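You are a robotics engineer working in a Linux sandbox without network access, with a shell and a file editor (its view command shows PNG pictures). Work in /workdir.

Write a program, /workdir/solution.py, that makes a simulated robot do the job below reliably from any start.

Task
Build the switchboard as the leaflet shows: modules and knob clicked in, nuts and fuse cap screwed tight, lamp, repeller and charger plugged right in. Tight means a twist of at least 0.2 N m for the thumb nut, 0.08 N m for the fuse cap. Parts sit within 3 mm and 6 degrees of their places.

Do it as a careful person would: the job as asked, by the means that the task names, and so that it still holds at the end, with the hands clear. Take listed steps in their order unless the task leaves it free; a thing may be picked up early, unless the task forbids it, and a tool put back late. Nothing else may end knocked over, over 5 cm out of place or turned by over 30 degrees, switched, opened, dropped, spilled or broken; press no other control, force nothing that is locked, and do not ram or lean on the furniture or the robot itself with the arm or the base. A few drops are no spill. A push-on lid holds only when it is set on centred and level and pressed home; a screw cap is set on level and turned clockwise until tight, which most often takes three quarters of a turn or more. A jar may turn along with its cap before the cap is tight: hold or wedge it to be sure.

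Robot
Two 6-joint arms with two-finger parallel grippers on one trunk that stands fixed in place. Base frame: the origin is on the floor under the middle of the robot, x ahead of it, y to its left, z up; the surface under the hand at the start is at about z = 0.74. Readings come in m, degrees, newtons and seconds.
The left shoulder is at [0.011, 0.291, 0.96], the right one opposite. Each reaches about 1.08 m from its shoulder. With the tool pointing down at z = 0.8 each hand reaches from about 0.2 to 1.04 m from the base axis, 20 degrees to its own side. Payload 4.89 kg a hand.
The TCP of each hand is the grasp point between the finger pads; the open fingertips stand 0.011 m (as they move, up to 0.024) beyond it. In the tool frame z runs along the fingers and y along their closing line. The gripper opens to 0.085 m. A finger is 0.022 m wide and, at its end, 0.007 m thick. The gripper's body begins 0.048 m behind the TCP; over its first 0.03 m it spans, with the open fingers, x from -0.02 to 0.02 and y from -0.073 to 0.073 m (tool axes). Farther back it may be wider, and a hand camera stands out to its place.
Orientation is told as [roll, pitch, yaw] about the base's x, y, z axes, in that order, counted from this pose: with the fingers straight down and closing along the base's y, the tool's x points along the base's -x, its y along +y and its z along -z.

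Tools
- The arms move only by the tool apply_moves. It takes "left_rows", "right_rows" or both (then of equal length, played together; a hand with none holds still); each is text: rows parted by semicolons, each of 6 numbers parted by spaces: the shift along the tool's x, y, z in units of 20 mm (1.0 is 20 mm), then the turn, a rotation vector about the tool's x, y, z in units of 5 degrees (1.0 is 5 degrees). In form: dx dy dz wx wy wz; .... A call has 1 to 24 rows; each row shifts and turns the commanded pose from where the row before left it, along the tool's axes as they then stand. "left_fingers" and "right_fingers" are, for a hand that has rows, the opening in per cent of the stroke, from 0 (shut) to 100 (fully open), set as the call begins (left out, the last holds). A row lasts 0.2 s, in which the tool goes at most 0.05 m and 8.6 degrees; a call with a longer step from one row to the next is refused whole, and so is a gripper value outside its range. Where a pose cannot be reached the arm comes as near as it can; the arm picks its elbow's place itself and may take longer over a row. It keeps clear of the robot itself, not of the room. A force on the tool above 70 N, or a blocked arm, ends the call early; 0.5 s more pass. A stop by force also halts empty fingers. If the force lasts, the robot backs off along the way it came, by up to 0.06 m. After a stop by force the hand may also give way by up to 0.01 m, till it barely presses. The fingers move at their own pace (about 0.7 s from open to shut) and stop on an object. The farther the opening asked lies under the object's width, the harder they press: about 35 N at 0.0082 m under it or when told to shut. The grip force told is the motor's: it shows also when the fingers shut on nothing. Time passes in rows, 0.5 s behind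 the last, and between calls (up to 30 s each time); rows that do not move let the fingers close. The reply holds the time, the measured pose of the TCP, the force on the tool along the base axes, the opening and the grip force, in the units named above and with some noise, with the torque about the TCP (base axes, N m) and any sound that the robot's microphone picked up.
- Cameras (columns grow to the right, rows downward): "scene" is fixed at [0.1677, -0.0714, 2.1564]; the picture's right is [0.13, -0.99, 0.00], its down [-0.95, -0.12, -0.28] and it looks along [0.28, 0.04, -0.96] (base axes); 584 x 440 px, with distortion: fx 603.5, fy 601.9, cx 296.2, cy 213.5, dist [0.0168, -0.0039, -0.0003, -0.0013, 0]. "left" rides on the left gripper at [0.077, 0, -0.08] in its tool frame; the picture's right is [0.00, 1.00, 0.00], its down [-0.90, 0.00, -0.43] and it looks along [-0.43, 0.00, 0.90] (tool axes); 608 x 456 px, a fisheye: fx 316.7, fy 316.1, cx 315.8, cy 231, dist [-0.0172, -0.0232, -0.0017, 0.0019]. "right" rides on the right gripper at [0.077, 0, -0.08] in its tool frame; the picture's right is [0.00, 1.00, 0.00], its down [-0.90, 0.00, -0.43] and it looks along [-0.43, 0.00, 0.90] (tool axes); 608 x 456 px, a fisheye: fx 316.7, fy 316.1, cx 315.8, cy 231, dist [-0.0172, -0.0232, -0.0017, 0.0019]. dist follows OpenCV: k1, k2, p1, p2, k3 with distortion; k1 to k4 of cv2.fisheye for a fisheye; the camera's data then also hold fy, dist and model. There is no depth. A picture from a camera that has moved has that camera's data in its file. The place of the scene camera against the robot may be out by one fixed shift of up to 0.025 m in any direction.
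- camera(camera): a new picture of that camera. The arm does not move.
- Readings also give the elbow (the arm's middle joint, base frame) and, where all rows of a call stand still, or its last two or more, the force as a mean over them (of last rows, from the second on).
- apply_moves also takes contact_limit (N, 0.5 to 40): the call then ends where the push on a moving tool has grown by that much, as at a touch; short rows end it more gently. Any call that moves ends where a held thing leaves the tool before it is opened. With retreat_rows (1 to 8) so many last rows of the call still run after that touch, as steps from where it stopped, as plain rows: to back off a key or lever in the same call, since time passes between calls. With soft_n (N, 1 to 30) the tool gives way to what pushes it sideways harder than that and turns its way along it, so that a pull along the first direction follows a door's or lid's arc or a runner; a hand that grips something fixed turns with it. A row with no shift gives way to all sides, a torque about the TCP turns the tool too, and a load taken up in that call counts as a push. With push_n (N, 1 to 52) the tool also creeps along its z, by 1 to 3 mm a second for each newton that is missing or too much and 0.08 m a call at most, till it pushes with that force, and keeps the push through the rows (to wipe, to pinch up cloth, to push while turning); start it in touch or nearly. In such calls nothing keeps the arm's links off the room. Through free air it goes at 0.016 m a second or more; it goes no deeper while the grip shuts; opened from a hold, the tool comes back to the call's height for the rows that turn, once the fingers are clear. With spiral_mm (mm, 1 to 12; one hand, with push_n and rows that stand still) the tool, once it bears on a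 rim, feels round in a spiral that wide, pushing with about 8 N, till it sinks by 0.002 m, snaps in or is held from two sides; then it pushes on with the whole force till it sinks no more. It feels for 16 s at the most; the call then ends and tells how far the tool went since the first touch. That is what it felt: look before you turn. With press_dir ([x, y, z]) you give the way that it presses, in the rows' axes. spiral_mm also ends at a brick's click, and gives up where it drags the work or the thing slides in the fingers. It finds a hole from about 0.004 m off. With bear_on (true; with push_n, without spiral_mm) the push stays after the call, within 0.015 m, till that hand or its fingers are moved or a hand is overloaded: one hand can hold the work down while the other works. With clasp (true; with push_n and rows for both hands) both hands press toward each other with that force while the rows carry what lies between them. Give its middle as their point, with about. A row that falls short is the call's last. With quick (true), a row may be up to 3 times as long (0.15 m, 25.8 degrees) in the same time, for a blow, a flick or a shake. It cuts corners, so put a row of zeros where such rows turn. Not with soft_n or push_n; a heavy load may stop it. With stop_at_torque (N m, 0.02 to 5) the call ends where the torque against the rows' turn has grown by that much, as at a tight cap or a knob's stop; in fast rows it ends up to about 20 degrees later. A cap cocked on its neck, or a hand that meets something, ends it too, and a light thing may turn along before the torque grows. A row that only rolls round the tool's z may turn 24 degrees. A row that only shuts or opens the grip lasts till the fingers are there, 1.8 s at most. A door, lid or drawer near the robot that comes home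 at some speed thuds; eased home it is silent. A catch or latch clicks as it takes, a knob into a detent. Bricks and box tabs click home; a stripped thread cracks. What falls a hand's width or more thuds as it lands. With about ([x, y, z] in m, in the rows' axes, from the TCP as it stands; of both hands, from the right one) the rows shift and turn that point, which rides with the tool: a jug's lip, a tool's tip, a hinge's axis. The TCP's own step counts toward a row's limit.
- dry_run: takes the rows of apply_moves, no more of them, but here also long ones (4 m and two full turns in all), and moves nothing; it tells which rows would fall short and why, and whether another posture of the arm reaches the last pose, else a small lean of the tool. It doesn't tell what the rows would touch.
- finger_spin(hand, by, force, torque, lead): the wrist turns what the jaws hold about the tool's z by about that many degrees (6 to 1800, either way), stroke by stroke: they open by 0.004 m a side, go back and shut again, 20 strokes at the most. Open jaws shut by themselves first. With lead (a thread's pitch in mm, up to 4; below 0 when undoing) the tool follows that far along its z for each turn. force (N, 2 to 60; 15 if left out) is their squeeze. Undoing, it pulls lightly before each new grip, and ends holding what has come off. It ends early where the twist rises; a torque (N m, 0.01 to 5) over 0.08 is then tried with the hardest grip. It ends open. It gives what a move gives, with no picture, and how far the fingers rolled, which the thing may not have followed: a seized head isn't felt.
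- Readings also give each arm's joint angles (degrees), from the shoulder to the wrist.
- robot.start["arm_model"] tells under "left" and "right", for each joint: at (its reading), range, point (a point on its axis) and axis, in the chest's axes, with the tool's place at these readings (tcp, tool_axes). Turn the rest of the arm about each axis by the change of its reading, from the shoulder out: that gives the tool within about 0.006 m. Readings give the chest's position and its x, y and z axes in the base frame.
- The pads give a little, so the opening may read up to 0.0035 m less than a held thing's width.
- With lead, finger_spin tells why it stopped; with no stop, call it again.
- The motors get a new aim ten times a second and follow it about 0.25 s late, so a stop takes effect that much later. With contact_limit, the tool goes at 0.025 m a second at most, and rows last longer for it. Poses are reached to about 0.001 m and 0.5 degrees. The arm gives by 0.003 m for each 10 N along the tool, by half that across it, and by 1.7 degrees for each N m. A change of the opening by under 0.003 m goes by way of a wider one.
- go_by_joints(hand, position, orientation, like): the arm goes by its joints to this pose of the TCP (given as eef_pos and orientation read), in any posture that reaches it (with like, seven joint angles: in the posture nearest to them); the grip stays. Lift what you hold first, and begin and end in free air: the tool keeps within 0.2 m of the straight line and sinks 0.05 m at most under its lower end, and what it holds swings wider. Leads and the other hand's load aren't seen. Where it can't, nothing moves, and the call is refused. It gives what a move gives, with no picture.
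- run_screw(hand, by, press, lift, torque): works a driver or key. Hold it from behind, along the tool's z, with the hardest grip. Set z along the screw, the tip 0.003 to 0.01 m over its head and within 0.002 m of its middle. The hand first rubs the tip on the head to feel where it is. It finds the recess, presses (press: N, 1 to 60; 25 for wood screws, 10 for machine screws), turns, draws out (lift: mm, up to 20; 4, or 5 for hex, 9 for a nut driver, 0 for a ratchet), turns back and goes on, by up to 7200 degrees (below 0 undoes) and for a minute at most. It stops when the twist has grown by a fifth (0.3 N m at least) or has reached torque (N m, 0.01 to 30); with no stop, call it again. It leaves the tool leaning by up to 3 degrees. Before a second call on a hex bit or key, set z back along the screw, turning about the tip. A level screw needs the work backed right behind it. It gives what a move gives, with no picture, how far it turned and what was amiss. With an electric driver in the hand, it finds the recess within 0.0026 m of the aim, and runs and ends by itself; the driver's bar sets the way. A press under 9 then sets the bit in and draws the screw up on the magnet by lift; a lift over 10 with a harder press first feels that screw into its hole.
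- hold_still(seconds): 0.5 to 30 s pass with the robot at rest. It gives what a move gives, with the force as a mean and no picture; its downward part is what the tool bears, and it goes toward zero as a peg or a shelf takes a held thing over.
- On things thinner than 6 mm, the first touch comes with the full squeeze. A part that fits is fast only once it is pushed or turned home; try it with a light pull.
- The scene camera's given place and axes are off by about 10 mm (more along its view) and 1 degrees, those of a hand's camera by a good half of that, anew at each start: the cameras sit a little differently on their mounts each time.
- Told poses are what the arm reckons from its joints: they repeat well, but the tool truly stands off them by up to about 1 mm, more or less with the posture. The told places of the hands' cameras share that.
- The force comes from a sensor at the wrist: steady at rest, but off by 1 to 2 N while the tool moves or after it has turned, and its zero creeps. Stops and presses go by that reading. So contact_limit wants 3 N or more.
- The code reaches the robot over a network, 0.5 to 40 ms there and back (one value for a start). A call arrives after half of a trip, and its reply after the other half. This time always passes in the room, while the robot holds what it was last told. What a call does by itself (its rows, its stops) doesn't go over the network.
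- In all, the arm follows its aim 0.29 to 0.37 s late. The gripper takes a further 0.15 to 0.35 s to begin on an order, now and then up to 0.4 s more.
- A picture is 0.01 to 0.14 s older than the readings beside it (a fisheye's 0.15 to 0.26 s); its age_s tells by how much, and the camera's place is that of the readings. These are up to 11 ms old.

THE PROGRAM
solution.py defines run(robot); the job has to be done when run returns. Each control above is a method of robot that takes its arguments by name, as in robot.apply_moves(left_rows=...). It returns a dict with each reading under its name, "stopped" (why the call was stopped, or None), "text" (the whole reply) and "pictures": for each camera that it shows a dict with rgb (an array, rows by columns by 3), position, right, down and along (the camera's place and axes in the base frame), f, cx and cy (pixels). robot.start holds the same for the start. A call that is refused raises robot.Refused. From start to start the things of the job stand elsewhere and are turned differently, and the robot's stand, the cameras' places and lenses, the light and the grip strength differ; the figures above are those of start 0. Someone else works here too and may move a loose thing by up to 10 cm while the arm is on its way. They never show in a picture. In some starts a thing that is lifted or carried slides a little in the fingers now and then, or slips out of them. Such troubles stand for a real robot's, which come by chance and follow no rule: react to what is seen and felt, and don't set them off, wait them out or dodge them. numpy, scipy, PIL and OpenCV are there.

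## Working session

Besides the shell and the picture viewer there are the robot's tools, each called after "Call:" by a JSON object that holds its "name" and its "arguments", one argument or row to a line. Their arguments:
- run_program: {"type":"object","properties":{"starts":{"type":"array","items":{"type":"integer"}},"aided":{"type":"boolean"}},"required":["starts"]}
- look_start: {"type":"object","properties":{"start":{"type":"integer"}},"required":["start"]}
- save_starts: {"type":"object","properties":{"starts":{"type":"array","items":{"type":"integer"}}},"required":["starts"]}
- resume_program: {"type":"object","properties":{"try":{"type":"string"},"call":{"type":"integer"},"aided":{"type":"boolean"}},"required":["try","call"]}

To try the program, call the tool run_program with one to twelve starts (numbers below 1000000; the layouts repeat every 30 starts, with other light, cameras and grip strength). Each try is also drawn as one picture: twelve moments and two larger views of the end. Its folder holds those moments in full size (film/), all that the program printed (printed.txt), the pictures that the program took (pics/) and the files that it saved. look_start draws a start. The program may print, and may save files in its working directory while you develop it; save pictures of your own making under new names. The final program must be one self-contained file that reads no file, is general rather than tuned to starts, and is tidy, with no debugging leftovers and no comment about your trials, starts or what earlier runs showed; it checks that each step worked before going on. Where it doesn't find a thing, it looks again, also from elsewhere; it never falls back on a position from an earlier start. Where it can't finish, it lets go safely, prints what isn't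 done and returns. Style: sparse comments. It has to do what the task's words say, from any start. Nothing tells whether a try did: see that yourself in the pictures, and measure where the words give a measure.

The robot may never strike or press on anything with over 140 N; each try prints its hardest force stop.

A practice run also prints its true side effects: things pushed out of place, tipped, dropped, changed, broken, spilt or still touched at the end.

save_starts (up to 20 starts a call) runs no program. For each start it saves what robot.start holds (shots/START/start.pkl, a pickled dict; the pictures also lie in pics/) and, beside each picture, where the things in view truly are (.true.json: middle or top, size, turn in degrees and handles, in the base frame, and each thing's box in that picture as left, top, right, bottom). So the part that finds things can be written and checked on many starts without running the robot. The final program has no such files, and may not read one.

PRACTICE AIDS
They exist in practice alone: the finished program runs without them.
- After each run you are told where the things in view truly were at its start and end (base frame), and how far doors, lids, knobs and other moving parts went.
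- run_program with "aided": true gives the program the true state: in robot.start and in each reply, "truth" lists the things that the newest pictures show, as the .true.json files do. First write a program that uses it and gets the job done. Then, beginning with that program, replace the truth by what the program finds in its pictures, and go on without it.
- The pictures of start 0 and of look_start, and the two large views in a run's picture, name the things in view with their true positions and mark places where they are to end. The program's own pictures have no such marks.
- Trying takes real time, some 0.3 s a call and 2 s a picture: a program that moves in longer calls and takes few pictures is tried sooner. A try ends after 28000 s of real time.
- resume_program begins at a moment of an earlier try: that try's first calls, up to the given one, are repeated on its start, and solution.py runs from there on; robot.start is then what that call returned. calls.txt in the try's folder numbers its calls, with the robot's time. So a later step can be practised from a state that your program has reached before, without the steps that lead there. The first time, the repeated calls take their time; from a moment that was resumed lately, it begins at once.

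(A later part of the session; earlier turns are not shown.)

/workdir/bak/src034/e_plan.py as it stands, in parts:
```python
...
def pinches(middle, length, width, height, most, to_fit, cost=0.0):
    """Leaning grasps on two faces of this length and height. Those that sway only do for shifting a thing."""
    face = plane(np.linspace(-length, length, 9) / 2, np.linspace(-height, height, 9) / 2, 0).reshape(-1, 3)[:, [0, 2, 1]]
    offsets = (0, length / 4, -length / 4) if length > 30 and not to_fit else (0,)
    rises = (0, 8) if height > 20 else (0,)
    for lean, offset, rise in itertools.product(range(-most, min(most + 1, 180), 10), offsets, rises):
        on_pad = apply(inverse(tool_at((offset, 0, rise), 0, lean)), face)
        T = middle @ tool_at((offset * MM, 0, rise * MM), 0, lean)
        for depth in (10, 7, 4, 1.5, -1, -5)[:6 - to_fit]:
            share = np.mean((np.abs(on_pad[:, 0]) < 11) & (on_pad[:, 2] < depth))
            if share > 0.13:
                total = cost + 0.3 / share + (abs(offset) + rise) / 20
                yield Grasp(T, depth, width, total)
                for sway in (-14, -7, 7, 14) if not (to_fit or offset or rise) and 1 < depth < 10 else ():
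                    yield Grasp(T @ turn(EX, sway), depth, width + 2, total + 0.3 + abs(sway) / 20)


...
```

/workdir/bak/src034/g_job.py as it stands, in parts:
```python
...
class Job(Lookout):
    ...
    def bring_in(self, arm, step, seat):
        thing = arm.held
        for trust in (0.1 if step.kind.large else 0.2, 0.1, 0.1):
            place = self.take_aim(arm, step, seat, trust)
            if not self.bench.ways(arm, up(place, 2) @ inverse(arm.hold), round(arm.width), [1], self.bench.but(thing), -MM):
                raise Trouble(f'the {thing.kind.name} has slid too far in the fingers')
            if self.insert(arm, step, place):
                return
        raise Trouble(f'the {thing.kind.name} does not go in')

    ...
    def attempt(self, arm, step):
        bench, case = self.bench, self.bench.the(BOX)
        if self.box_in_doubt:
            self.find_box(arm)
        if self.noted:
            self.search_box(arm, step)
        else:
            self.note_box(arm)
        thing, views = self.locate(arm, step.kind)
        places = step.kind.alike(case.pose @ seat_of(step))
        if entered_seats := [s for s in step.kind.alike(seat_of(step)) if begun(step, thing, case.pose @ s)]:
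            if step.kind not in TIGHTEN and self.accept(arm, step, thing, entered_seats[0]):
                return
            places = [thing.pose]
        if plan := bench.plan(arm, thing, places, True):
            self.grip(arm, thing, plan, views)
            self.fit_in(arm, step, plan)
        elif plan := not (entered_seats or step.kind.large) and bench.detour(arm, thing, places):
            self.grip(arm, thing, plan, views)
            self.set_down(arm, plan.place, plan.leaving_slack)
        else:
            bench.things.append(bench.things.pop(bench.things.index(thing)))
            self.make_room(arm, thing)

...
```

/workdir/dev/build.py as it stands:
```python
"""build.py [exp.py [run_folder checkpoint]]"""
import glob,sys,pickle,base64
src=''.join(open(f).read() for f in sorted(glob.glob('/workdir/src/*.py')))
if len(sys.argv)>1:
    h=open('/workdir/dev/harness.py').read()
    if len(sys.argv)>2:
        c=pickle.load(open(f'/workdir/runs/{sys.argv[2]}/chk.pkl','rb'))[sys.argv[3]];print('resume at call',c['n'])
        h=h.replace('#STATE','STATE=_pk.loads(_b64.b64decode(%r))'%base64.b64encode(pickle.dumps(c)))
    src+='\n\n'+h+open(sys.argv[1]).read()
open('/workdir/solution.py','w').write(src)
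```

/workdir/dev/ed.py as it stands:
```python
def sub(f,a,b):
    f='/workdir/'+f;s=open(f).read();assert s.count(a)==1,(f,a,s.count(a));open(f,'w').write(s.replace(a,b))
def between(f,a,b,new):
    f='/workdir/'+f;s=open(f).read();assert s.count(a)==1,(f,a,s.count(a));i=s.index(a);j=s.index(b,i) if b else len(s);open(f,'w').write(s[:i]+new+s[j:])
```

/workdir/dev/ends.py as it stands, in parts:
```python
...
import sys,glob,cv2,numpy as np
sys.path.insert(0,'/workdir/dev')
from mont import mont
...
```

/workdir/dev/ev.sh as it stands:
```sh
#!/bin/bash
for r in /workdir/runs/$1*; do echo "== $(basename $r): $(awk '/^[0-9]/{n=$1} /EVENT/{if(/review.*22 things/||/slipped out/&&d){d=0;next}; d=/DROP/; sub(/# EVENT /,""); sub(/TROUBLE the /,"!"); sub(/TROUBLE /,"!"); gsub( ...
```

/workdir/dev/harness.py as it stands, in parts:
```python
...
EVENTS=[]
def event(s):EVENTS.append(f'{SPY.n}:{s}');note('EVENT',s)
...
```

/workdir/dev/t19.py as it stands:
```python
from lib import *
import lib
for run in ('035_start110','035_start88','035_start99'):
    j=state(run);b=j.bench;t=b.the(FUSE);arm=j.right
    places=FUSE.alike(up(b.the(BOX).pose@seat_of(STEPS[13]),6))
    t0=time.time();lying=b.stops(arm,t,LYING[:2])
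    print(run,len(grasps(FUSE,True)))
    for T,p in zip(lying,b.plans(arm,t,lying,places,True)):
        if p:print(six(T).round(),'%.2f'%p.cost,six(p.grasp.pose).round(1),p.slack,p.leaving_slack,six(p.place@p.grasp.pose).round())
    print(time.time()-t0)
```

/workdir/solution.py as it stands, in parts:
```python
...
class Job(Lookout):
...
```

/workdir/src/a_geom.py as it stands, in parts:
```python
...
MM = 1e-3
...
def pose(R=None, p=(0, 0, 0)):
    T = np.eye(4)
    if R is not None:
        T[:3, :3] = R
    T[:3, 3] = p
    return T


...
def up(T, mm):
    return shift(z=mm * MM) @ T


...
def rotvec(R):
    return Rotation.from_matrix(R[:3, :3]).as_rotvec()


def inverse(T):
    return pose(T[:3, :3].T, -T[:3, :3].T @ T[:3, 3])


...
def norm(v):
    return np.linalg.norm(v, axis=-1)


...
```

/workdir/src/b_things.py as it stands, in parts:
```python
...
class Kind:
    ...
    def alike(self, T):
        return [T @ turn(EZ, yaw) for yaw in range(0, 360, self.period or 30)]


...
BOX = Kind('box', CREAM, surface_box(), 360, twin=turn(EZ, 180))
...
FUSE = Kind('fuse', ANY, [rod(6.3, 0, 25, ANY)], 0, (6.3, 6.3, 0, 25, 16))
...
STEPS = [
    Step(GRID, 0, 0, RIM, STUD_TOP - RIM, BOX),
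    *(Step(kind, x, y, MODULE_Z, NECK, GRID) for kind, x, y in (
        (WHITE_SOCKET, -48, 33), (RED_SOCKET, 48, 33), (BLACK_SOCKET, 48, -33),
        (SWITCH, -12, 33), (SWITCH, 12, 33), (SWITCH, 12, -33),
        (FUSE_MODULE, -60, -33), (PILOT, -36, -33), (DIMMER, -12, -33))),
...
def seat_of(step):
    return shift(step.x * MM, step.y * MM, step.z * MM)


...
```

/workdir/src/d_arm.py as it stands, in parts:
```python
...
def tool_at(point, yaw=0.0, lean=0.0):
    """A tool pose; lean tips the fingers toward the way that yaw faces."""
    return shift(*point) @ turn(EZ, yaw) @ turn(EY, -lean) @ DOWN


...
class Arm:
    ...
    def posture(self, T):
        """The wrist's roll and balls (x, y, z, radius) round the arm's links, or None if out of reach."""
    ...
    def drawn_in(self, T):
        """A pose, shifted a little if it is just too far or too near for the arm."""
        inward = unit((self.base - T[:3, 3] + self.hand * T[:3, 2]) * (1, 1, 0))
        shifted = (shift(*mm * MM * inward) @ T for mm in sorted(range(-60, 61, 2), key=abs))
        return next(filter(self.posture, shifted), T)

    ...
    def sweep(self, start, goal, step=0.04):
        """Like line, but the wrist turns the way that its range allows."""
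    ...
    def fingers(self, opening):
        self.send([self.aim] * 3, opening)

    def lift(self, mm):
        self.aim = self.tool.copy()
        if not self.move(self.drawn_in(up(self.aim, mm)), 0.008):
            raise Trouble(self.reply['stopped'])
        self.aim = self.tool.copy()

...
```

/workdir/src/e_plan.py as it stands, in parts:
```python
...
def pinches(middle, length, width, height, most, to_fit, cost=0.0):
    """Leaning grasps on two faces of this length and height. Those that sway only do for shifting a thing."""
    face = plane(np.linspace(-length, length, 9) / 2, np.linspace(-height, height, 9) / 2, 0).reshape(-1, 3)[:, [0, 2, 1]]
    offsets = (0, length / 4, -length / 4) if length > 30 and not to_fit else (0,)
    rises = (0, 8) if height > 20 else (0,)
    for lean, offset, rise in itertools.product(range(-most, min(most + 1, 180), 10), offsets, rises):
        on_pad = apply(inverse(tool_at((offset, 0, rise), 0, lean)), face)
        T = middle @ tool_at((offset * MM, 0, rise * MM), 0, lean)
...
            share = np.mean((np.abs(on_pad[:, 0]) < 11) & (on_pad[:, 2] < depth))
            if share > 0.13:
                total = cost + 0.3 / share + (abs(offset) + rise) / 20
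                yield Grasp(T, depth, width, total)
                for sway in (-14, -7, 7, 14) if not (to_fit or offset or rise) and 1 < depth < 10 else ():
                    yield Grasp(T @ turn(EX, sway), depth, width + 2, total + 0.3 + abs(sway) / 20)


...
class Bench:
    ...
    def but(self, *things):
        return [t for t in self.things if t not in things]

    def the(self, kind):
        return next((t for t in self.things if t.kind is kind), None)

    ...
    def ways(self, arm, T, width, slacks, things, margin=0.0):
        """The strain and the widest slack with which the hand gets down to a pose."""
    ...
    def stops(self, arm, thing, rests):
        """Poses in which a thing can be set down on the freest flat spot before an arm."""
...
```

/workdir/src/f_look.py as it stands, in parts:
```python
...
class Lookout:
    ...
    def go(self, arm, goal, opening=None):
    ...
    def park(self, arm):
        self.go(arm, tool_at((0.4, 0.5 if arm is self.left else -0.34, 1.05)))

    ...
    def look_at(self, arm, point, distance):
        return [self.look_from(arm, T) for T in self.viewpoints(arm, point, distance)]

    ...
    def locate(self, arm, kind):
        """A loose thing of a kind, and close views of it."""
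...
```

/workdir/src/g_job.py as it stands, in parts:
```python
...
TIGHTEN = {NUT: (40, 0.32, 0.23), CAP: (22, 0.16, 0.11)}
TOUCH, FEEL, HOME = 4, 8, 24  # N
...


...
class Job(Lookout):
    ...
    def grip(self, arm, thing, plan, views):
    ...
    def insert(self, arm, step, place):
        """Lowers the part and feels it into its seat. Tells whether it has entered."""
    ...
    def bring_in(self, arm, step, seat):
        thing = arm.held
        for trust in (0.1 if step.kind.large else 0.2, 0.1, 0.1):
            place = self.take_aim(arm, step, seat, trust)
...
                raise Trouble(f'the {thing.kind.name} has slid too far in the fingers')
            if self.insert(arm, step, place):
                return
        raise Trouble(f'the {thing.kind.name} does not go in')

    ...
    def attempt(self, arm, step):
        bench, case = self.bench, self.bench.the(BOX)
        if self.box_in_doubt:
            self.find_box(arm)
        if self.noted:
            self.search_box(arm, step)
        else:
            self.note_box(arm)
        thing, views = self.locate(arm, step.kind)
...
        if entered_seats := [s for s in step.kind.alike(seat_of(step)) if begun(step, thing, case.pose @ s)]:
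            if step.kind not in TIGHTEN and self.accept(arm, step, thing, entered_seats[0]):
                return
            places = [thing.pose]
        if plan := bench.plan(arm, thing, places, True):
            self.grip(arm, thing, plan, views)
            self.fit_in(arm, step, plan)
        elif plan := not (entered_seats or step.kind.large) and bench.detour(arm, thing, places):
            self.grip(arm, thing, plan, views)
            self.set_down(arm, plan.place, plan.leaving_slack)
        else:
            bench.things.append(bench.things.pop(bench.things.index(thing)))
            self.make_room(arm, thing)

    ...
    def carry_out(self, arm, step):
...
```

```bash
cd /workdir && grep -n "ample, ample" src/g_job.py | cut -c1-60; python - <<'E'
import sys;sys.path.insert(0,'/workdir/dev')
from ed import *
sub('src/e_plan.py',"for depth in (10, 7, 4, 1.5, -1, -5)[:6 - to_fit]:","for depth in (10, 7, 4, 1.5, -1) + (-3,) * (width < 10) + (-5,) * (not to_fit):")
sub('src/g_job.py',"TOUCH, FEEL, HOME = 4, 8, 24  # N\n","TOUCH, FEEL, HOME = 4, 8, 24  # N\nSLIDES_IN = {FUSE: 6}  # mm\n")
sub('src/g_job.py',"places = step.kind.alike(case.pose @ seat_of(step))","places = step.kind.alike(up(case.pose @ seat_of(step), SLIDES_IN.get(step.kind, 0)))")
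sub('src/g_job.py',"""            if not self.bench.ways(arm, up(place, 2) @ inverse(arm.hold), round(arm.width), [1], self.bench.but(thing), -MM):
""","""            lowest = up(place, SLIDES_IN.get(step.kind, 0) + 2) @ inverse(arm.hold)
            if not self.bench.ways(arm, lowest, round(arm.width), [1], self.bench.but(thing), -MM):
""")
sub('dev/t19.py',"FUSE.alike(b.the(BOX).pose@seat_of(STEPS[13]))","FUSE.alike(up(b.the(BOX).pose@seat_of(STEPS[13]),6))")
E
timeout 550 python dev/t19.py
```

```text
125:            if spin(800, 15, 0.08) and any(spin(45, sque
035_start110 852
[ 623. -316.  751.    0.  -90.    0.] 2.39 [ 23.7   0.   26.2 180.  -60.  180. ] 6 3 [ 572.   -6.  842. -180.  -60.  175.]
[ 621. -310.  751.   30.  -90.    0.] 2.41 [ 23.7   0.   26.2 180.  -60.  180. ] 6 3 [ 572.   -6.  842. -180.  -60.  175.]
[ 599. -310.  751.  150.  -90.    0.] 2.39 [ 23.7  -0.   26.2 180.   60.   -0. ] 6 3 [ 527.  -14.  842. -180.   60. -155.]
[ 598. -316.  751.  180.  -90.    0.] 2.39 [ 23.7  -0.   26.2 180.   60.   -0. ] 6 3 [ 527.  -14.  842. -180.   60. -155.]
[ 599. -322.  751. -150.  -90.    0.] 2.40 [ 23.7  -0.   26.2 180.   60.   -0. ] 6 3 [ 527.  -14.  842. -180.   60. -155.]
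[ 604. -327.  751. -120.  -90.    0.] 2.42 [ 23.7  -0.   26.2 180.   60.   -0. ] 6 3 [ 527.  -14.  842. -180.   60. -155.]
[ 610. -328.  751.  -90.  -90.    0.] 2.48 [ 23.7  -0.   26.2 180.   60.   -0. ] 6 3 [ 527.  -14.  842. -180.   60. -155.]
[ 616. -327.  751.  -60.  -90.    0.] 2.46 [ 23.7   0.   26.2 180.  -60.  180. ] 6 3 [ 572.   -6.  842. -180.  -60.  175.]
[ 621. -322.  751.  -30.  -90.    0.] 2.41 [ 23.7   0.   26.2 180.  -60.  180. ] 6 3 [ 572.   -6.  842. -180.  -60.  175.]
[ 598. -316.  751.   -0.   90.    0.] 2.39 [-23.7   0.   26.2 180.   60.  180. ] 6 3 [ 527.  -14.  842. -180.   60. -155.]
[ 599. -322.  751.  -30.   90.    0.] 2.40 [-23.7   0.   26.2 180.   60.  180. ] 6 3 [ 527.  -14.  842. -180.   60. -155.]
[ 604. -327.  751.  -60.   90.    0.] 2.42 [-23.7   0.   26.2 180.   60.  180. ] 6 3 [ 527.  -14.  842. -180.   60. -155.]
[ 610. -328.  751.  -90.   90.    0.] 2.48 [-23.7   0.   26.2 180.   60.  180. ] 6 3 [ 527.  -14.  842. -180.   60. -155.]
[ 616. -327.  751. -120.   90.    0.] 2.46 [-23.7   0.   26.2 180.  -60.   -0. ] 6 3 [ 572.   -6.  842. -180.  -60.  175.]
[ 621. -322.  751. -150.   90.    0.] 2.41 [-23.7   0.   26.2 180.  -60.   -0. ] 6 3 [ 572.   -6.  842. -180.  -60.  175.]
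[ 623. -316.  751. -180.   90.    0.] 2.39 [-23.7   0.   26.2 180.  -60.   -0. ] 6 3 [ 572.   -6.  842. -180.  -60.  175.]
[ 621. -310.  751.  150.   90.    0.] 2.41 [-23.7   0.   26.2 180.  -60.   -0. ] 6 3 [ 572.   -6.  842. -180.  -60.  175.]
[ 599. -310.  751.   30.   90.    0.] 2.39 [-23.7   0.   26.2 180.   60.  180. ] 6 3 [ 527.  -14.  842. -180.   60. -155.]
2.402508020401001
035_start88 852
[ 633. -336.  751.    0.  -90.    0.] 2.39 [ 23.7   0.   26.2 180.  -60.  180. ] 6 3 [ 513.   13.  842.  180.  -60. -137.]
[ 631. -330.  751.   30.  -90.    0.] 2.42 [ 23.7   0.   26.2 180.  -60.  180. ] 6 3 [ 513.   13.  842.  180.  -60. -137.]
[ 609. -330.  751.  150.  -90.    0.] 2.39 [ 23.7  -0.   26.2 180.   60.   -0. ] 6 3 [ 479.  -20.  842.  180.   60. -137.]
[ 608. -336.  751.  180.  -90.    0.] 2.39 [ 23.7  -0.   26.2 180.   60.   -0. ] 6 3 [ 479.  -20.  842.  180.   60. -137.]
[ 609. -342.  751. -150.  -90.    0.] 2.40 [ 23.7  -0.   26.2 180.   60.   -0. ] 6 3 [ 479.  -20.  842.  180.   60. -137.]
[ 614. -347.  751. -120.  -90.    0.] 2.43 [ 23.7  -0.   26.2 180.   60.   -0. ] 6 3 [ 479.  -20.  842.  180.   60. -137.]
[ 620. -348.  751.  -90.  -90.    0.] 2.49 [ 23.7  -0.   26.2 180.   60.   -0. ] 6 3 [ 479.  -20.  842.  180.   60. -137.]
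[ 626. -347.  751.  -60.  -90.    0.] 2.46 [ 23.7   0.   26.2 180.  -60.  180. ] 6 3 [ 513.   13.  842.  180.  -60. -137.]
[ 631. -342.  751.  -30.  -90.    0.] 2.40 [ 23.7   0.   26.2 180.  -60.  180. ] 6 3 [ 513.   13.  842.  180.  -60. -137.]
[ 608. -336.  751.   -0.   90.    0.] 2.39 [-23.7   0.   26.2 180.   60.  180. ] 6 3 [ 479.  -20.  842.  180.   60. -137.]
[ 609. -342.  751.  -30.   90.    0.] 2.40 [-23.7   0.   26.2 180.   60.  180. ] 6 3 [ 479.  -20.  842.  180.   60. -137.]
[ 614. -347.  751.  -60.   90.    0.] 2.43 [-23.7   0.   26.2 180.   60.  180. ] 6 3 [ 479.  -20.  842.  180.   60. -137.]
[ 620. -348.  751.  -90.   90.    0.] 2.49 [-23.7   0.   26.2 180.   60.  180. ] 6 3 [ 479.  -20.  842.  180.   60. -137.]
[ 626. -347.  751. -120.   90.    0.] 2.46 [-23.7   0.   26.2 180.  -60.   -0. ] 6 3 [ 513.   13.  842.  180.  -60. -137.]
[ 631. -342.  751. -150.   90.    0.] 2.40 [-23.7   0.   26.2 180.  -60.   -0. ] 6 3 [ 513.   13.  842.  180.  -60. -137.]
[ 633. -336.  751. -180.   90.    0.] 2.39 [-23.7   0.   26.2 180.  -60.   -0. ] 6 3 [ 513.   13.  842.  180.  -60. -137.]
[ 631. -330.  751.  150.   90.    0.] 2.42 [-23.7   0.   26.2 180.  -60.   -0. ] 6 3 [ 513.   13.  842.  180.  -60. -137.]
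[ 609. -330.  751.   30.   90.    0.] 2.39 [-23.7   0.   26.2 180.   60.  180. ] 6 3 [ 479.  -20.  842.  180.   60. -137.]
2.0329551696777344
035_start99 852
[ 633. -316.  751.    0.  -90.    0.] 2.39 [ 23.7   0.   26.2 180.  -60.  180. ] 6 3 [ 389.   31.  842. -180.  -60. -144.]
[ 631. -310.  751.   30.  -90.    0.] 2.41 [ 23.7   0.   26.2 180.  -60.  180. ] 6 3 [ 389.   31.  842. -180.  -60. -144.]
[ 609. -310.  751.  150.  -90.    0.] 2.39 [ 23.7  -0.   26.2 180.   60.   -0. ] 6 3 [ 351.    3.  842. -180.   60. -144.]
[ 608. -316.  751.  180.  -90.    0.] 2.39 [ 23.7  -0.   26.2 180.   60.   -0. ] 6 3 [ 351.    3.  842. -180.   60. -144.]
[ 609. -322.  751. -150.  -90.    0.] 2.40 [ 23.7  -0.   26.2 180.   60.   -0. ] 6 3 [ 351.    3.  842. -180.   60. -144.]
[ 614. -327.  751. -120.  -90.    0.] 2.42 [ 23.7  -0.   26.2 180.   60.   -0. ] 6 3 [ 351.    3.  842. -180.   60. -144.]
[ 620. -328.  751.  -90.  -90.    0.] 2.48 [ 23.7  -0.   26.2 180.   60.   -0. ] 6 3 [ 351.    3.  842. -180.   60. -144.]
[ 626. -327.  751.  -60.  -90.    0.] 2.46 [ 23.7   0.   26.2 180.  -60.  180. ] 6 3 [ 389.   31.  842. -180.  -60. -144.]
[ 631. -322.  751.  -30.  -90.    0.] 2.40 [ 23.7   0.   26.2 180.  -60.  180. ] 6 3 [ 389.   31.  842. -180.  -60. -144.]
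[ 608. -316.  751.   -0.   90.    0.] 2.39 [-23.7   0.   26.2 180.   60.  180. ] 6 3 [ 351.    3.  842. -180.   60. -144.]
[ 609. -322.  751.  -30.   90.    0.] 2.40 [-23.7   0.   26.2 180.   60.  180. ] 6 3 [ 351.    3.  842. -180.   60. -144.]
[ 614. -327.  751.  -60.   90.    0.] 2.42 [-23.7   0.   26.2 180.   60.  180. ] 6 3 [ 351.    3.  842. -180.   60. -144.]
[ 620. -328.  751.  -90.   90.    0.] 2.48 [-23.7   0.   26.2 180.   60.  180. ] 6 3 [ 351.    3.  842. -180.   60. -144.]
[ 626. -327.  751. -120.   90.    0.] 2.46 [-23.7   0.   26.2 180.  -60.   -0. ] 6 3 [ 389.   31.  842. -180.  -60. -144.]
[ 631. -322.  751. -150.   90.    0.] 2.40 [-23.7   0.   26.2 180.  -60.   -0. ] 6 3 [ 389.   31.  842. -180.  -60. -144.]
[ 633. -316.  751. -180.   90.    0.] 2.39 [-23.7   0.   26.2 180.  -60.   -0. ] 6 3 [ 389.   31.  842. -180.  -60. -144.]
[ 631. -310.  751.  150.   90.    0.] 2.41 [-23.7   0.   26.2 180.  -60.   -0. ] 6 3 [ 389.   31.  842. -180.  -60. -144.]
[ 609. -310.  751.   30.   90.    0.] 2.39 [-23.7   0.   26.2 180.   60.  180. ] 6 3 [ 351.    3.  842. -180.   60. -144.]
2.2161638736724854<sys>:0: UserWarning: Gimbal lock detected. Setting third angle to zero since it is not possible to uniquely determine all angles.
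```

```bash
cd /workdir && cat > dev/e11.py <<'E'
# lying fuse: reduced job, the harness lays the fuse down three times
STRICT=True
def _work(j):
    if j.done:return
    for i in(0,7,8,10):
        s=STEPS[i];arm=j.left if s.kind.large else j.right
        j.carry_out(arm,s)
        if i!=7:j.park(arm)
    arm=j.right;b=j.bench;rng=np.random.default_rng(int(j.robot.start['pictures']['scene']['rgb'].sum()));s=STEPS[13];out=[]
    for k in range(3):
        if s in j.done:
            t=j.done.pop(s);t.seat=None;views=j.look_at(arm,t.centre,.19)
        else:t,views=j.locate(arm,FUSE)
        plan=b.plan(arm,t,[up(t.pose,30)],True);j.grip(arm,t,plan,views);arm.lift(40)
        spot=b.stops(arm,t,[np.eye(4)])[0][:3,3]+np.r_[rng.uniform(-.02,.02,2),.055]
        j.go(arm,tool_at(spot,rng.uniform(-90,90),30));arm.held=None;arm.fingers(30);arm.lift(40)
        b.things.remove(t);j.doubts.append(spot);event('LAID');n=len(EVENTS)
        j.carry_out(arm,s);out.append(len(EVENTS)-n);print('ok',out[-1],end='; ')
Job.work=_work
E
python dev/build.py dev/e11.py
```

```text
(no output)
```

Call:
{"name": "run_program", "arguments": {
  "starts": [88,110,99,100,104,98],
  "aided": true
}}

```text
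start 88: the program ran to its end; ended at 619 s after 316 calls; force stops 0; side effects: none; picture: runs/037_start88/film.png
truly, at the start (base frame, m): surface box middle [0.547, 0.043, 0.777], turned 14.0 degrees; module grid middle [0.493, 0.347, 0.758], turned 122.0 degrees; cover plate middle [0.719, 0.338, 0.772], turned -93.0 degrees; cartridge fuse middle [0.521, -0.356, 0.76], turned -170.0 degrees; socket module middle [0.707, -0.134, 0.764], turned -103.0 degrees; switch module middle [0.593, -0.135, 0.766], turned -180.0 degrees; switch module middle [0.603, -0.199, 0.766], turned -90.0 degrees; socket module middle [0.688, -0.245, 0.764], turned -90.0 degrees; fuse module middle [0.603, -0.243, 0.77], turned -90.0 degrees; pilot module middle [0.603, -0.287, 0.765], turned -90.0 degrees; dimmer module middle [0.625, -0.331, 0.771], turned 65.0 degrees; switch module middle [0.561, -0.432, 0.762], turned 0.0 degrees; socket module middle [0.688, -0.32, 0.764], turned -90.0 degrees; thumb nut middle [0.532, -0.133, 0.755], turned 54.0 degrees; thumb nut middle [0.476, -0.216, 0.751], turned -124.0 degrees; fuse cap middle [0.523, -0.315, 0.76], turned -90.0 degrees
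truly, at the end (base frame, m): surface box middle [0.547, 0.043, 0.777], turned 14.0 degrees; module grid middle [0.547, 0.043, 0.792], turned 13.0 degrees; cover plate middle [0.547, 0.042, 0.81], turned -167.0 degrees; cartridge fuse middle [0.497, -0.004, 0.823], turned -64.0 degrees; socket module middle [0.707, -0.134, 0.764], turned -103.0 degrees; switch module middle [0.593, -0.135, 0.766], turned -180.0 degrees; switch module middle [0.603, -0.199, 0.766], turned -90.0 degrees; socket module middle [0.688, -0.245, 0.764], turned -90.0 degrees; fuse module middle [0.496, -0.004, 0.8], turned -165.0 degrees; pilot module middle [0.52, 0.002, 0.794], turned -166.0 degrees; dimmer module middle [0.625, -0.331, 0.771], turned 65.0 degrees; socket module middle [0.688, -0.32, 0.764], turned -90.0 degrees; thumb nut middle [0.532, -0.133, 0.755], turned 54.0 degrees; thumb nut middle [0.476, -0.216, 0.751], turned -124.0 degrees; fuse cap middle [0.523, -0.315, 0.76], turned -90.0 degrees; dimmer knob middle [0.712, -0.384, 0.756], turned 60.0 degrees
ok 2; ok 1; ok 2; Not fitted: white socket, red socket, black socket, switch, switch, switch, dimmer, thumb nut, thumb nut, knob, fuse cap, charger, repeller, lamp
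calls 316 pics 87 real 586 cpu 47 9 events MB 412

start 110: the program ran to its end; ended at 320 s after 156 calls; force stops 0; side effects: switchboard fuse is still touched; picture: runs/037_start110/film.png
truly, at the start (base frame, m): surface box middle [0.612, 0.025, 0.777], turned -5.0 degrees; module grid middle [0.492, 0.329, 0.756], turned 10.0 degrees; cover plate middle [0.683, 0.344, 0.772], turned -78.0 degrees; cartridge fuse middle [0.493, -0.371, 0.76], turned 178.0 degrees; socket module middle [0.691, -0.12, 0.762], turned 163.0 degrees; switch module middle [0.58, -0.143, 0.766], turned 113.0 degrees; switch module middle [0.603, -0.199, 0.766], turned -90.0 degrees; socket module middle [0.688, -0.245, 0.764], turned -90.0 degrees; fuse module middle [0.603, -0.243, 0.77], turned -90.0 degrees; pilot module middle [0.603, -0.287, 0.765], turned -90.0 degrees; dimmer module middle [0.603, -0.331, 0.771], turned -90.0 degrees; switch module middle [0.666, -0.481, 0.758], turned 147.0 degrees; socket module middle [0.688, -0.32, 0.764], turned -90.0 degrees; thumb nut middle [0.407, -0.122, 0.747], turned -71.0 degrees; thumb nut middle [0.529, -0.236, 0.755], turned -159.0 degrees; fuse cap middle [0.417, -0.216, 0.752], turned -160.0 degrees
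truly, at the end (base frame, m): surface box middle [0.612, 0.025, 0.777], turned -5.0 degrees; module grid middle [0.611, 0.025, 0.792], turned -5.0 degrees; cover plate middle [0.612, 0.024, 0.81], turned -5.0 degrees; cartridge fuse middle [0.401, -0.339, 1.021], turned -177.0 degrees; socket module middle [0.691, -0.12, 0.762], turned 163.0 degrees; switch module middle [0.58, -0.143, 0.766], turned 113.0 degrees; switch module middle [0.603, -0.199, 0.766], turned -90.0 degrees; socket module middle [0.688, -0.245, 0.764], turned -90.0 degrees; fuse module middle [0.549, -0.003, 0.799], turned 175.0 degrees; pilot module middle [0.573, -0.005, 0.794], turned 175.0 degrees; dimmer module middle [0.603, -0.331, 0.771], turned -90.0 degrees; switch module middle [0.666, -0.481, 0.758], turned 147.0 degrees; socket module middle [0.688, -0.32, 0.764], turned -90.0 degrees; thumb nut middle [0.407, -0.122, 0.747], turned -71.0 degrees; thumb nut middle [0.529, -0.236, 0.755], turned -159.0 degrees; fuse cap middle [0.417, -0.216, 0.752], turned -160.0 degrees
Stopped: no clear way for the arm
Not fitted: white socket, red socket, black socket, switch, switch, switch, dimmer, thumb nut, thumb nut, fuse, knob, fuse cap, charger, repeller, lamp
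calls 156 pics 47 real 313 cpu 33 0 events MB 418

start 99: the program ran to its end; ended at 322 s after 157 calls; force stops 0; side effects: switchboard fuse is still touched; picture: runs/037_start99/film.png
truly, at the start (base frame, m): surface box middle [0.439, 0.024, 0.777], turned -23.0 degrees; module grid middle [0.494, 0.386, 0.759], turned 52.0 degrees; cover plate middle [0.701, 0.375, 0.772], turned -91.0 degrees; cartridge fuse middle [0.583, -0.433, 0.752], turned 11.0 degrees; socket module middle [0.702, -0.139, 0.764], turned 42.0 degrees; switch module middle [0.625, -0.134, 0.766], turned -34.0 degrees; switch module middle [0.603, -0.199, 0.766], turned -90.0 degrees; socket module middle [0.674, -0.24, 0.764], turned 103.0 degrees; fuse module middle [0.603, -0.243, 0.77], turned -90.0 degrees; pilot module middle [0.603, -0.287, 0.765], turned -90.0 degrees; dimmer module middle [0.603, -0.331, 0.771], turned -90.0 degrees; switch module middle [0.603, -0.375, 0.766], turned -90.0 degrees; socket module middle [0.688, -0.32, 0.764], turned -90.0 degrees; thumb nut middle [0.501, -0.184, 0.755], turned 5.0 degrees; thumb nut middle [0.476, -0.237, 0.751], turned 98.0 degrees; fuse cap middle [0.434, -0.307, 0.752], turned -46.0 degrees
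truly, at the end (base frame, m): surface box middle [0.439, 0.024, 0.777], turned -23.0 degrees; module grid middle [0.439, 0.023, 0.792], turned -23.0 degrees; cover plate middle [0.439, 0.024, 0.81], turned 157.0 degrees; cartridge fuse middle [0.401, -0.341, 1.035], turned 35.0 degrees; socket module middle [0.702, -0.139, 0.764], turned 42.0 degrees; switch module middle [0.625, -0.134, 0.766], turned -34.0 degrees; switch module middle [0.603, -0.199, 0.766], turned -90.0 degrees; socket module middle [0.674, -0.24, 0.764], turned 103.0 degrees; fuse module middle [0.371, 0.017, 0.799], turned 157.0 degrees; pilot module middle [0.393, 0.007, 0.794], turned 157.0 degrees; dimmer module middle [0.603, -0.331, 0.771], turned -90.0 degrees; switch module middle [0.603, -0.375, 0.766], turned -90.0 degrees; socket module middle [0.688, -0.32, 0.764], turned -90.0 degrees; thumb nut middle [0.501, -0.184, 0.755], turned 5.0 degrees; thumb nut middle [0.476, -0.237, 0.751], turned 98.0 degrees; fuse cap middle [0.434, -0.307, 0.752], turned -46.0 degrees
Stopped: the arm fell short
Not fitted: white socket, red socket, black socket, switch, switch, switch, dimmer, thumb nut, thumb nut, fuse, knob, fuse cap, charger, repeller, lamp
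calls 157 pics 47 real 300 cpu 32 0 events MB 413

start 100: the program ran to its end; ended at 668 s after 327 calls; force stops 0; side effects: none; picture: runs/037_start100/film.png
truly, at the start (base frame, m): surface box middle [0.562, 0.025, 0.777], turned 8.0 degrees; module grid middle [0.574, 0.308, 0.755], turned 155.0 degrees; cover plate middle [0.821, 0.319, 0.772], turned -93.0 degrees; cartridge fuse middle [0.588, -0.399, 0.76], turned 118.0 degrees; socket module middle [0.788, -0.17, 0.764], turned -90.0 degrees; switch module middle [0.691, -0.133, 0.766], turned 79.0 degrees; switch module middle [0.703, -0.199, 0.766], turned -90.0 degrees; socket module middle [0.788, -0.245, 0.764], turned -90.0 degrees; fuse module middle [0.703, -0.243, 0.77], turned -90.0 degrees; pilot module middle [0.703, -0.287, 0.765], turned -90.0 degrees; dimmer module middle [0.703, -0.331, 0.771], turned -90.0 degrees; switch module middle [0.697, -0.394, 0.766], turned 75.0 degrees; socket module middle [0.788, -0.32, 0.764], turned -90.0 degrees; thumb nut middle [0.627, -0.192, 0.755], turned 58.0 degrees; thumb nut middle [0.477, -0.204, 0.747], turned -74.0 degrees; fuse cap middle [0.599, -0.34, 0.76], turned -105.0 degrees
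truly, at the end (base frame, m): surface box middle [0.562, 0.024, 0.777], turned 8.0 degrees; module grid middle [0.562, 0.023, 0.792], turned 8.0 degrees; cover plate middle [0.562, 0.024, 0.81], turned -172.0 degrees; cartridge fuse middle [0.51, -0.316, 0.743], turned 90.0 degrees; socket module middle [0.788, -0.17, 0.764], turned -90.0 degrees; switch module middle [0.691, -0.133, 0.766], turned 79.0 degrees; switch module middle [0.703, -0.199, 0.766], turned -90.0 degrees; socket module middle [0.788, -0.245, 0.764], turned -90.0 degrees; fuse module middle [0.507, -0.018, 0.799], turned -171.0 degrees; pilot module middle [0.531, -0.015, 0.794], turned 9.0 degrees; dimmer module middle [0.703, -0.331, 0.771], turned -90.0 degrees; switch module middle [0.697, -0.394, 0.766], turned 75.0 degrees; socket module middle [0.788, -0.32, 0.764], turned -90.0 degrees; thumb nut middle [0.627, -0.192, 0.755], turned 58.0 degrees; thumb nut middle [0.477, -0.204, 0.747], turned -74.0 degrees; fuse cap middle [0.599, -0.34, 0.76], turned -105.0 degrees
Stopped: the fuse cannot be brought upright
Not fitted: white socket, red socket, black socket, switch, switch, switch, dimmer, thumb nut, thumb nut, fuse, knob, fuse cap, charger, repeller, lamp
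calls 327 pics 81 real 591 cpu 58 12 events MB 411

start 104: the program ran to its end; ended at 641 s after 318 calls; force stops 0; side effects: none; picture: runs/037_start104/film.png
truly, at the start (base frame, m): surface box middle [0.54, 0.024, 0.777], turned -1.0 degrees; module grid middle [0.593, 0.276, 0.759], turned -57.0 degrees; cover plate middle [0.801, 0.281, 0.772], turned -90.0 degrees; cartridge fuse middle [0.682, -0.445, 0.752], turned -128.0 degrees; socket module middle [0.774, -0.151, 0.764], turned -49.0 degrees; switch module middle [0.703, -0.155, 0.766], turned -90.0 degrees; switch module middle [0.703, -0.199, 0.766], turned -90.0 degrees; socket module middle [0.772, -0.236, 0.764], turned 131.0 degrees; fuse module middle [0.703, -0.243, 0.77], turned -90.0 degrees; pilot module middle [0.703, -0.287, 0.765], turned -90.0 degrees; dimmer module middle [0.703, -0.331, 0.771], turned -90.0 degrees; switch module middle [0.773, -0.502, 0.758], turned 124.0 degrees; socket module middle [0.78, -0.357, 0.764], turned 58.0 degrees; thumb nut middle [0.47, -0.12, 0.747], turned -155.0 degrees; thumb nut middle [0.574, -0.225, 0.75], turned 99.0 degrees; fuse cap middle [0.597, -0.3, 0.76], turned -157.0 degrees
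truly, at the end (base frame, m): surface box middle [0.54, 0.024, 0.777], turned -1.0 degrees; module grid middle [0.54, 0.025, 0.792], turned -1.0 degrees; cover plate middle [0.54, 0.025, 0.81], turned -1.0 degrees; cartridge fuse middle [0.479, -0.007, 0.822], turned 30.0 degrees; socket module middle [0.774, -0.151, 0.764], turned -49.0 degrees; switch module middle [0.703, -0.155, 0.766], turned -90.0 degrees; switch module middle [0.703, -0.199, 0.766], turned -90.0 degrees; socket module middle [0.772, -0.236, 0.764], turned 131.0 degrees; fuse module middle [0.48, -0.007, 0.799], turned 0.0 degrees; pilot module middle [0.504, -0.007, 0.794], turned 179.0 degrees; dimmer module middle [0.703, -0.331, 0.771], turned -90.0 degrees; switch module middle [0.773, -0.502, 0.758], turned 124.0 degrees; socket module middle [0.78, -0.357, 0.764], turned 58.0 degrees; thumb nut middle [0.47, -0.12, 0.747], turned -155.0 degrees; thumb nut middle [0.574, -0.225, 0.75], turned 99.0 degrees; fuse cap middle [0.597, -0.3, 0.76], turned -157.0 degrees
ok 6; ok 1; ok 1; Not fitted: white socket, red socket, black socket, switch, switch, switch, dimmer, thumb nut, thumb nut, knob, fuse cap, charger, repeller, lamp
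calls 318 pics 92 real 548 cpu 48 11 events MB 421

start 98: the program ran to its end; ended at 337 s after 159 calls; force stops 0; side effects: switchboard fuse is still touched; picture: runs/037_start98/film.png
truly, at the start (base frame, m): surface box middle [0.533, -0.056, 0.777], turned 178.0 degrees; module grid middle [0.485, 0.237, 0.756], turned 4.0 degrees; cover plate middle [0.686, 0.278, 0.772], turned -88.0 degrees; cartridge fuse middle [0.536, -0.533, 0.752], turned 94.0 degrees; socket module middle [0.688, -0.27, 0.764], turned -90.0 degrees; switch module middle [0.603, -0.255, 0.766], turned -90.0 degrees; switch module middle [0.603, -0.299, 0.766], turned -90.0 degrees; socket module middle [0.688, -0.345, 0.764], turned -90.0 degrees; fuse module middle [0.603, -0.343, 0.77], turned -90.0 degrees; pilot module middle [0.603, -0.387, 0.765], turned -90.0 degrees; dimmer module middle [0.624, -0.458, 0.771], turned -31.0 degrees; switch module middle [0.598, -0.548, 0.758], turned -152.0 degrees; socket module middle [0.688, -0.42, 0.764], turned -90.0 degrees; thumb nut middle [0.517, -0.223, 0.751], turned 69.0 degrees; thumb nut middle [0.446, -0.345, 0.747], turned -144.0 degrees; fuse cap middle [0.51, -0.407, 0.76], turned 13.0 degrees
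truly, at the end (base frame, m): surface box middle [0.533, -0.056, 0.777], turned 178.0 degrees; module grid middle [0.532, -0.056, 0.792], turned 179.0 degrees; cover plate middle [0.532, -0.056, 0.81], turned -1.0 degrees; cartridge fuse middle [0.4, -0.339, 1.022], turned 157.0 degrees; socket module middle [0.688, -0.27, 0.764], turned -90.0 degrees; switch module middle [0.603, -0.255, 0.766], turned -90.0 degrees; switch module middle [0.603, -0.299, 0.766], turned -90.0 degrees; socket module middle [0.688, -0.345, 0.764], turned -90.0 degrees; fuse module middle [0.593, -0.024, 0.799], turned -2.0 degrees; pilot module middle [0.569, -0.023, 0.794], turned -2.0 degrees; dimmer module middle [0.624, -0.458, 0.771], turned -31.0 degrees; switch module middle [0.598, -0.548, 0.758], turned -152.0 degrees; socket module middle [0.688, -0.42, 0.764], turned -90.0 degrees; thumb nut middle [0.517, -0.223, 0.751], turned 69.0 degrees; thumb nut middle [0.446, -0.345, 0.747], turned -144.0 degrees; fuse cap middle [0.51, -0.407, 0.76], turned 13.0 degrees
Stopped: the arm fell short
Not fitted: white socket, red socket, black socket, switch, switch, switch, dimmer, thumb nut, thumb nut, fuse, knob, fuse cap, charger, repeller, lamp
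calls 159 pics 47 real 305 cpu 34 0 events MB 419
```

```bash
cd /workdir && dev/ev.sh 037 700; for s in 99 98; do tail -8 runs/037_start$s/log.txt | cut -c1-330 | head -5; done; grep -n -E "study fuse |plan |EVENT" runs/037_start100/log.txt | sed -n 12,34p | cut -c1-200
```

```text
== 037_start100: 155:LAID; 167:detour fuse; 184:detour fuse; 200:detour fuse; 216:detour fuse; 232:detour fuse; 248:detour fuse; 264:detour fuse; 280:detour fuse; 296:detour fuse; 313:detour fuse; 
== 037_start104: 156:LAID; 176:!fuse slipped out; 183:box -109 -159 -0 88 2 -5 s74 l91; 195:detour fuse; 245:LAID; 289:LAID; 
== 037_start110: 
== 037_start88: 139:no entry cover; 167:LAID; 179:detour fuse; 225:LAID; 269:LAID; 281:detour fuse; 
== 037_start98: 
== 037_start99: 
151 t310 r  {'contact_limit': 6, 'right_rows': 2} p[ 580.4 -432.1  766.9] o[0.2, -9.7, -23.4] F[-0.4, 0.4, -0.1] M[-0.05, -0.05, 0.01] w18.5 g0.0 
152 t311 r  {'right_fingers': 0.0, 'right_rows': 3} p[ 580.4 -432.1  766.9] o[0.2, -9.7, -23.4] F[-0.2, -0.1, 0.1] M[0.03, -0.04, 0.02] w6.4 g24.0 
153 t313 r  {'right_rows': 6} p[ 580.  -431.8  807.6] o[0.2, -9.7, -23.4] F[0.0, -0.3, -0.7] M[0.06, -0.02, 0.01] w6.4 g23.9 
154 t316 r  {'right_rows': 14} p[ 447.7 -369.1  839. ] o[-0.3, -30.0, 2.3] F[-0.1, 1.4, 0.9] M[-0.2, 0.06, -0.04] w6.4 g23.8 ["right hand out of reach, approached as far as the arm can: row 10 (row 10: the arm would meet the robot's body; short by 0.019 m and 0.0 degrees)"]
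155 t317 r  {'right_rows': 8} p[ 447.2 -369.3  838.8] o[-0.3, -30.0, 2.3] F[0.0, 0.9, 1.4] M[-0.16, 0.1, 0.01] w6.4 g24.1 ["right hand out of reach, approached as far as the arm can: row 4 (row 4: the arm would meet the robot's body; short by 0.019 m and 0.0 degrees)"]
153 t323 r  {'contact_limit': 6, 'right_rows': 2} p[ 535.8 -532.5  780.4] o[0.0, -0.2, -61.6] F[0.3, 0.1, 0.3] M[-0.03, 0.05, -0.02] w18.4 g0.0 
154 t325 r  {'right_fingers': 0.0, 'right_rows': 3} p[ 535.9 -532.5  780.4] o[0.0, 0.3, -61.6] F[0.3, -0.1, 0.5] M[0.0, 0.04, -0.01] w6.4 g34.8 
155 t327 r  {'right_rows': 6} p[ 535.6 -532.4  820.7] o[-0.1, 0.3, -61.6] F[0.0, 0.0, -0.2] M[-0.02, -0.02, -0.03] w6.4 g35.3 
156 t331 r  {'right_rows': 20} p[ 446.6 -449.   849.7] o[0.0, -30.2, 2.6] F[-1.2, 2.9, -2.8] M[-0.32, -0.32, -0.3] w6.4 g35.1 ["right hand out of reach, approached as far as the arm can: row 16 (row 16: the arm would meet the robot's body; short by 0.022 m and 0.0 degrees)"]
157 t332 r  {'right_rows': 8} p[ 446.4 -448.8  848.4] o[0.0, -30.2, 2.6] F[-1.5, 3.0, -2.9] M[-0.31, -0.37, -0.29] w6.4 g35.1 ["right hand out of reach, approached as far as the arm can: row 4 (row 4: the arm would meet the robot's body; short by 0.022 m and 0.0 degrees)"]
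286:#  refine study fuse [51, 52] -0.4 -0.3 0.1 -0.8 0.9 1.1 s0.68 l0.88
287:#  study fuse 506.4 -343.9 742.2 -180.0 -90.0 57.8
288:#  plan None
289:#  plan ('cost 0.45 lean 90 w6.3 slack 6/3', '22.8 -0.0 12.5 -180.0 90.0 0.0', '497.6 -316.1 743.1 180.0 -90.0 0.0')
290:# EVENT detour fuse
311:#  refine study fuse [54, 55] 0.3 0.1 -0.1 -0.1 0.4 -1.2 s0.74 l0.77
312:#  study fuse 497.7 -316.5 741.9 0.0 -90.0 -179.8
313:#  plan None
314:#  plan ('cost 1.42 lean 80 w6.3 slack 6/3', '25.0 -0.0 16.9 180.0 80.0 -0.0', '497.6 -316.1 743.1 180.0 -90.0 0.0')
315:# EVENT detour fuse
335:#  refine study fuse [57, 58] 0.6 -0.5 0.0 -0.9 0.8 -1.7 s0.75 l0.80
336:#  study fuse 497.9 -315.7 742.1 -0.0 -90.0 179.2
337:#  plan None
338:#  plan ('cost 0.64 lean 90 w6.3 slack 6/3', '22.8 -0.0 12.5 -180.0 90.0 0.0', '497.6 -316.1 743.1 180.0 -90.0 0.0')
339:# EVENT detour fuse
359:#  refine study fuse [60, 61] -0.1 0.1 0.0 -0.3 0.2 -6.4 s0.75 l0.88
360:#  study fuse 498.0 -315.7 742.0 -0.0 -90.0 179.5
361:#  plan None
362:#  plan ('cost 0.64 lean 90 w6.3 slack 6/3', '22.8 -0.0 12.5 -180.0 90.0 0.0', '497.6 -316.1 743.1 180.0 -90.0 0.0')
363:# EVENT detour fuse
383:#  refine study fuse [63, 64] -0.0 -0.3 0.2 -1.7 0.2 -1.1 s0.75 l0.82
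384:#  study fuse 498.7 -315.9 741.6 -0.0 -90.0 178.4
385:#  plan None
```

```bash
cd /workdir && grep -h -o -E " [lr]  \{.*p\[[^]]*\] o\[[^]]*\].*(would meet|too near|own)[^;]*;[^)]*" runs/0{26,27,28,29,30,31,32,33,34,35,36,37}*/log.txt | sed -E 's/\{.*\} //; s/F\[.*row [0-9]+: //' | head -30; echo; grep -h -o -E "\(row [0-9]+: [^;]*;" runs/0{26,27,28,29,30,31,32,33,34,35,36,37}*/log.txt | sed -E 's/\(row [0-9]+: //' | sort | uniq -c; grep -l "fell short" runs/0*/log.txt
```

```text
 r  p[ 446.6 -449.   849.7] o[0.0, -30.2, 2.6] the arm would meet the robot's body; short by 0.022 m and 0.0 degrees
 r  p[ 446.4 -448.8  848.4] o[0.0, -30.2, 2.6] the arm would meet the robot's body; short by 0.022 m and 0.0 degrees
 r  p[ 447.7 -369.1  839. ] o[-0.3, -30.0, 2.3] the arm would meet the robot's body; short by 0.019 m and 0.0 degrees
 r  p[ 447.2 -369.3  838.8] o[-0.3, -30.0, 2.3] the arm would meet the robot's body; short by 0.019 m and 0.0 degrees

      4 the arm would meet the robot's body;
runs/023_start11/log.txt
runs/023_start6/log.txt
runs/026_start16/log.txt
runs/029_start59/log.txt
```

```bash
cd /workdir && cat > dev/e12.py <<'E'
# which poses that posture() allows does the arm refuse?
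def main(j):
    rng=np.random.default_rng(0);out=[]
    j.go(j.left,tool_at((.4,.5,1.05)))
    arm=j.right;j.go(arm,tool_at((.55,-.25,.95)))
    while len(out)<900:
        T=tool_at((rng.uniform(.22,.7),rng.uniform(-.6,.15),rng.uniform(.77,1.05)),rng.uniform(-170,170),rng.uniform(-40,75))
        p=arm.posture(T)
        if not p or abs(p[0])>160 or norm(p[1][2,:3]-arm.base)>.34:continue
        path=[arm.aim]+[arm.drawn_in(x) for x in arm.sweep(arm.aim,T)[::-1][::3][::-1]]
        steps=[inverse(a)@b for a,b in zip(path,path[1:])]
        rows=';'.join(' '.join(f'{v:.5f}' for v in np.r_[s[:3,3]/.02,np.degrees(rotvec(s))/5]) for s in steps)
        try:r=j.robot.r.dry_run(right_rows=rows)['text']
        except Exception as e:r='REFUSED '+str(e)
        out.append((T,len(steps),r))
    _pk.dump(out,open('dry.pkl','wb'))
E
python dev/build.py dev/e12.py
```

```text
(no output)
```

Call:
{"name": "run_program", "arguments": {
  "starts": [0],
  "aided": true
}}

```text
start 0: the program ran to its end; ended at 46 s after 902 calls; force stops 0; side effects: none; picture: runs/038_start0/film.png
truly, at the start (base frame, m): surface box middle [0.463, 0.035, 0.777], turned 125.0 degrees; module grid middle [0.498, 0.312, 0.756], turned 24.0 degrees; cover plate middle [0.703, 0.383, 0.772], turned -80.0 degrees; cartridge fuse middle [0.574, -0.447, 0.752], turned -96.0 degrees; socket module middle [0.688, -0.17, 0.764], turned -90.0 degrees; switch module middle [0.603, -0.155, 0.766], turned -90.0 degrees; switch module middle [0.603, -0.199, 0.766], turned -90.0 degrees; socket module middle [0.688, -0.245, 0.764], turned -90.0 degrees; fuse module middle [0.603, -0.243, 0.77], turned -90.0 degrees; pilot module middle [0.603, -0.287, 0.765], turned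 -90.0 degrees; dimmer module middle [0.603, -0.331, 0.771], turned -90.0 degrees; switch module middle [0.637, -0.455, 0.758], turned -14.0 degrees; socket module middle [0.688, -0.32, 0.764], turned -90.0 degrees; thumb nut middle [0.523, -0.165, 0.755], turned -90.0 degrees; thumb nut middle [0.457, -0.199, 0.747], turned -157.0 degrees; fuse cap middle [0.511, -0.342, 0.76], turned 31.0 degrees
truly, at the end (base frame, m): surface box middle [0.463, 0.035, 0.777], turned 125.0 degrees; module grid middle [0.498, 0.312, 0.756], turned 24.0 degrees; cover plate middle [0.703, 0.383, 0.772], turned -80.0 degrees; cartridge fuse middle [0.574, -0.447, 0.752], turned -96.0 degrees; socket module middle [0.688, -0.17, 0.764], turned -90.0 degrees; switch module middle [0.603, -0.155, 0.766], turned -90.0 degrees; switch module middle [0.603, -0.199, 0.766], turned -90.0 degrees; socket module middle [0.688, -0.245, 0.764], turned -90.0 degrees; fuse module middle [0.603, -0.243, 0.77], turned -90.0 degrees; pilot module middle [0.603, -0.287, 0.765], turned -90.0 degrees; dimmer module middle [0.603, -0.331, 0.771], turned -90.0 degrees; switch module middle [0.637, -0.455, 0.758], turned -14.0 degrees; socket module middle [0.688, -0.32, 0.764], turned -90.0 degrees; thumb nut middle [0.523, -0.165, 0.755], turned -90.0 degrees; thumb nut middle [0.457, -0.199, 0.747], turned -157.0 degrees; fuse cap middle [0.511, -0.342, 0.76], turned 31.0 degrees
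calls 2 pics 0 real 126 cpu 5 0 events MB 124
```

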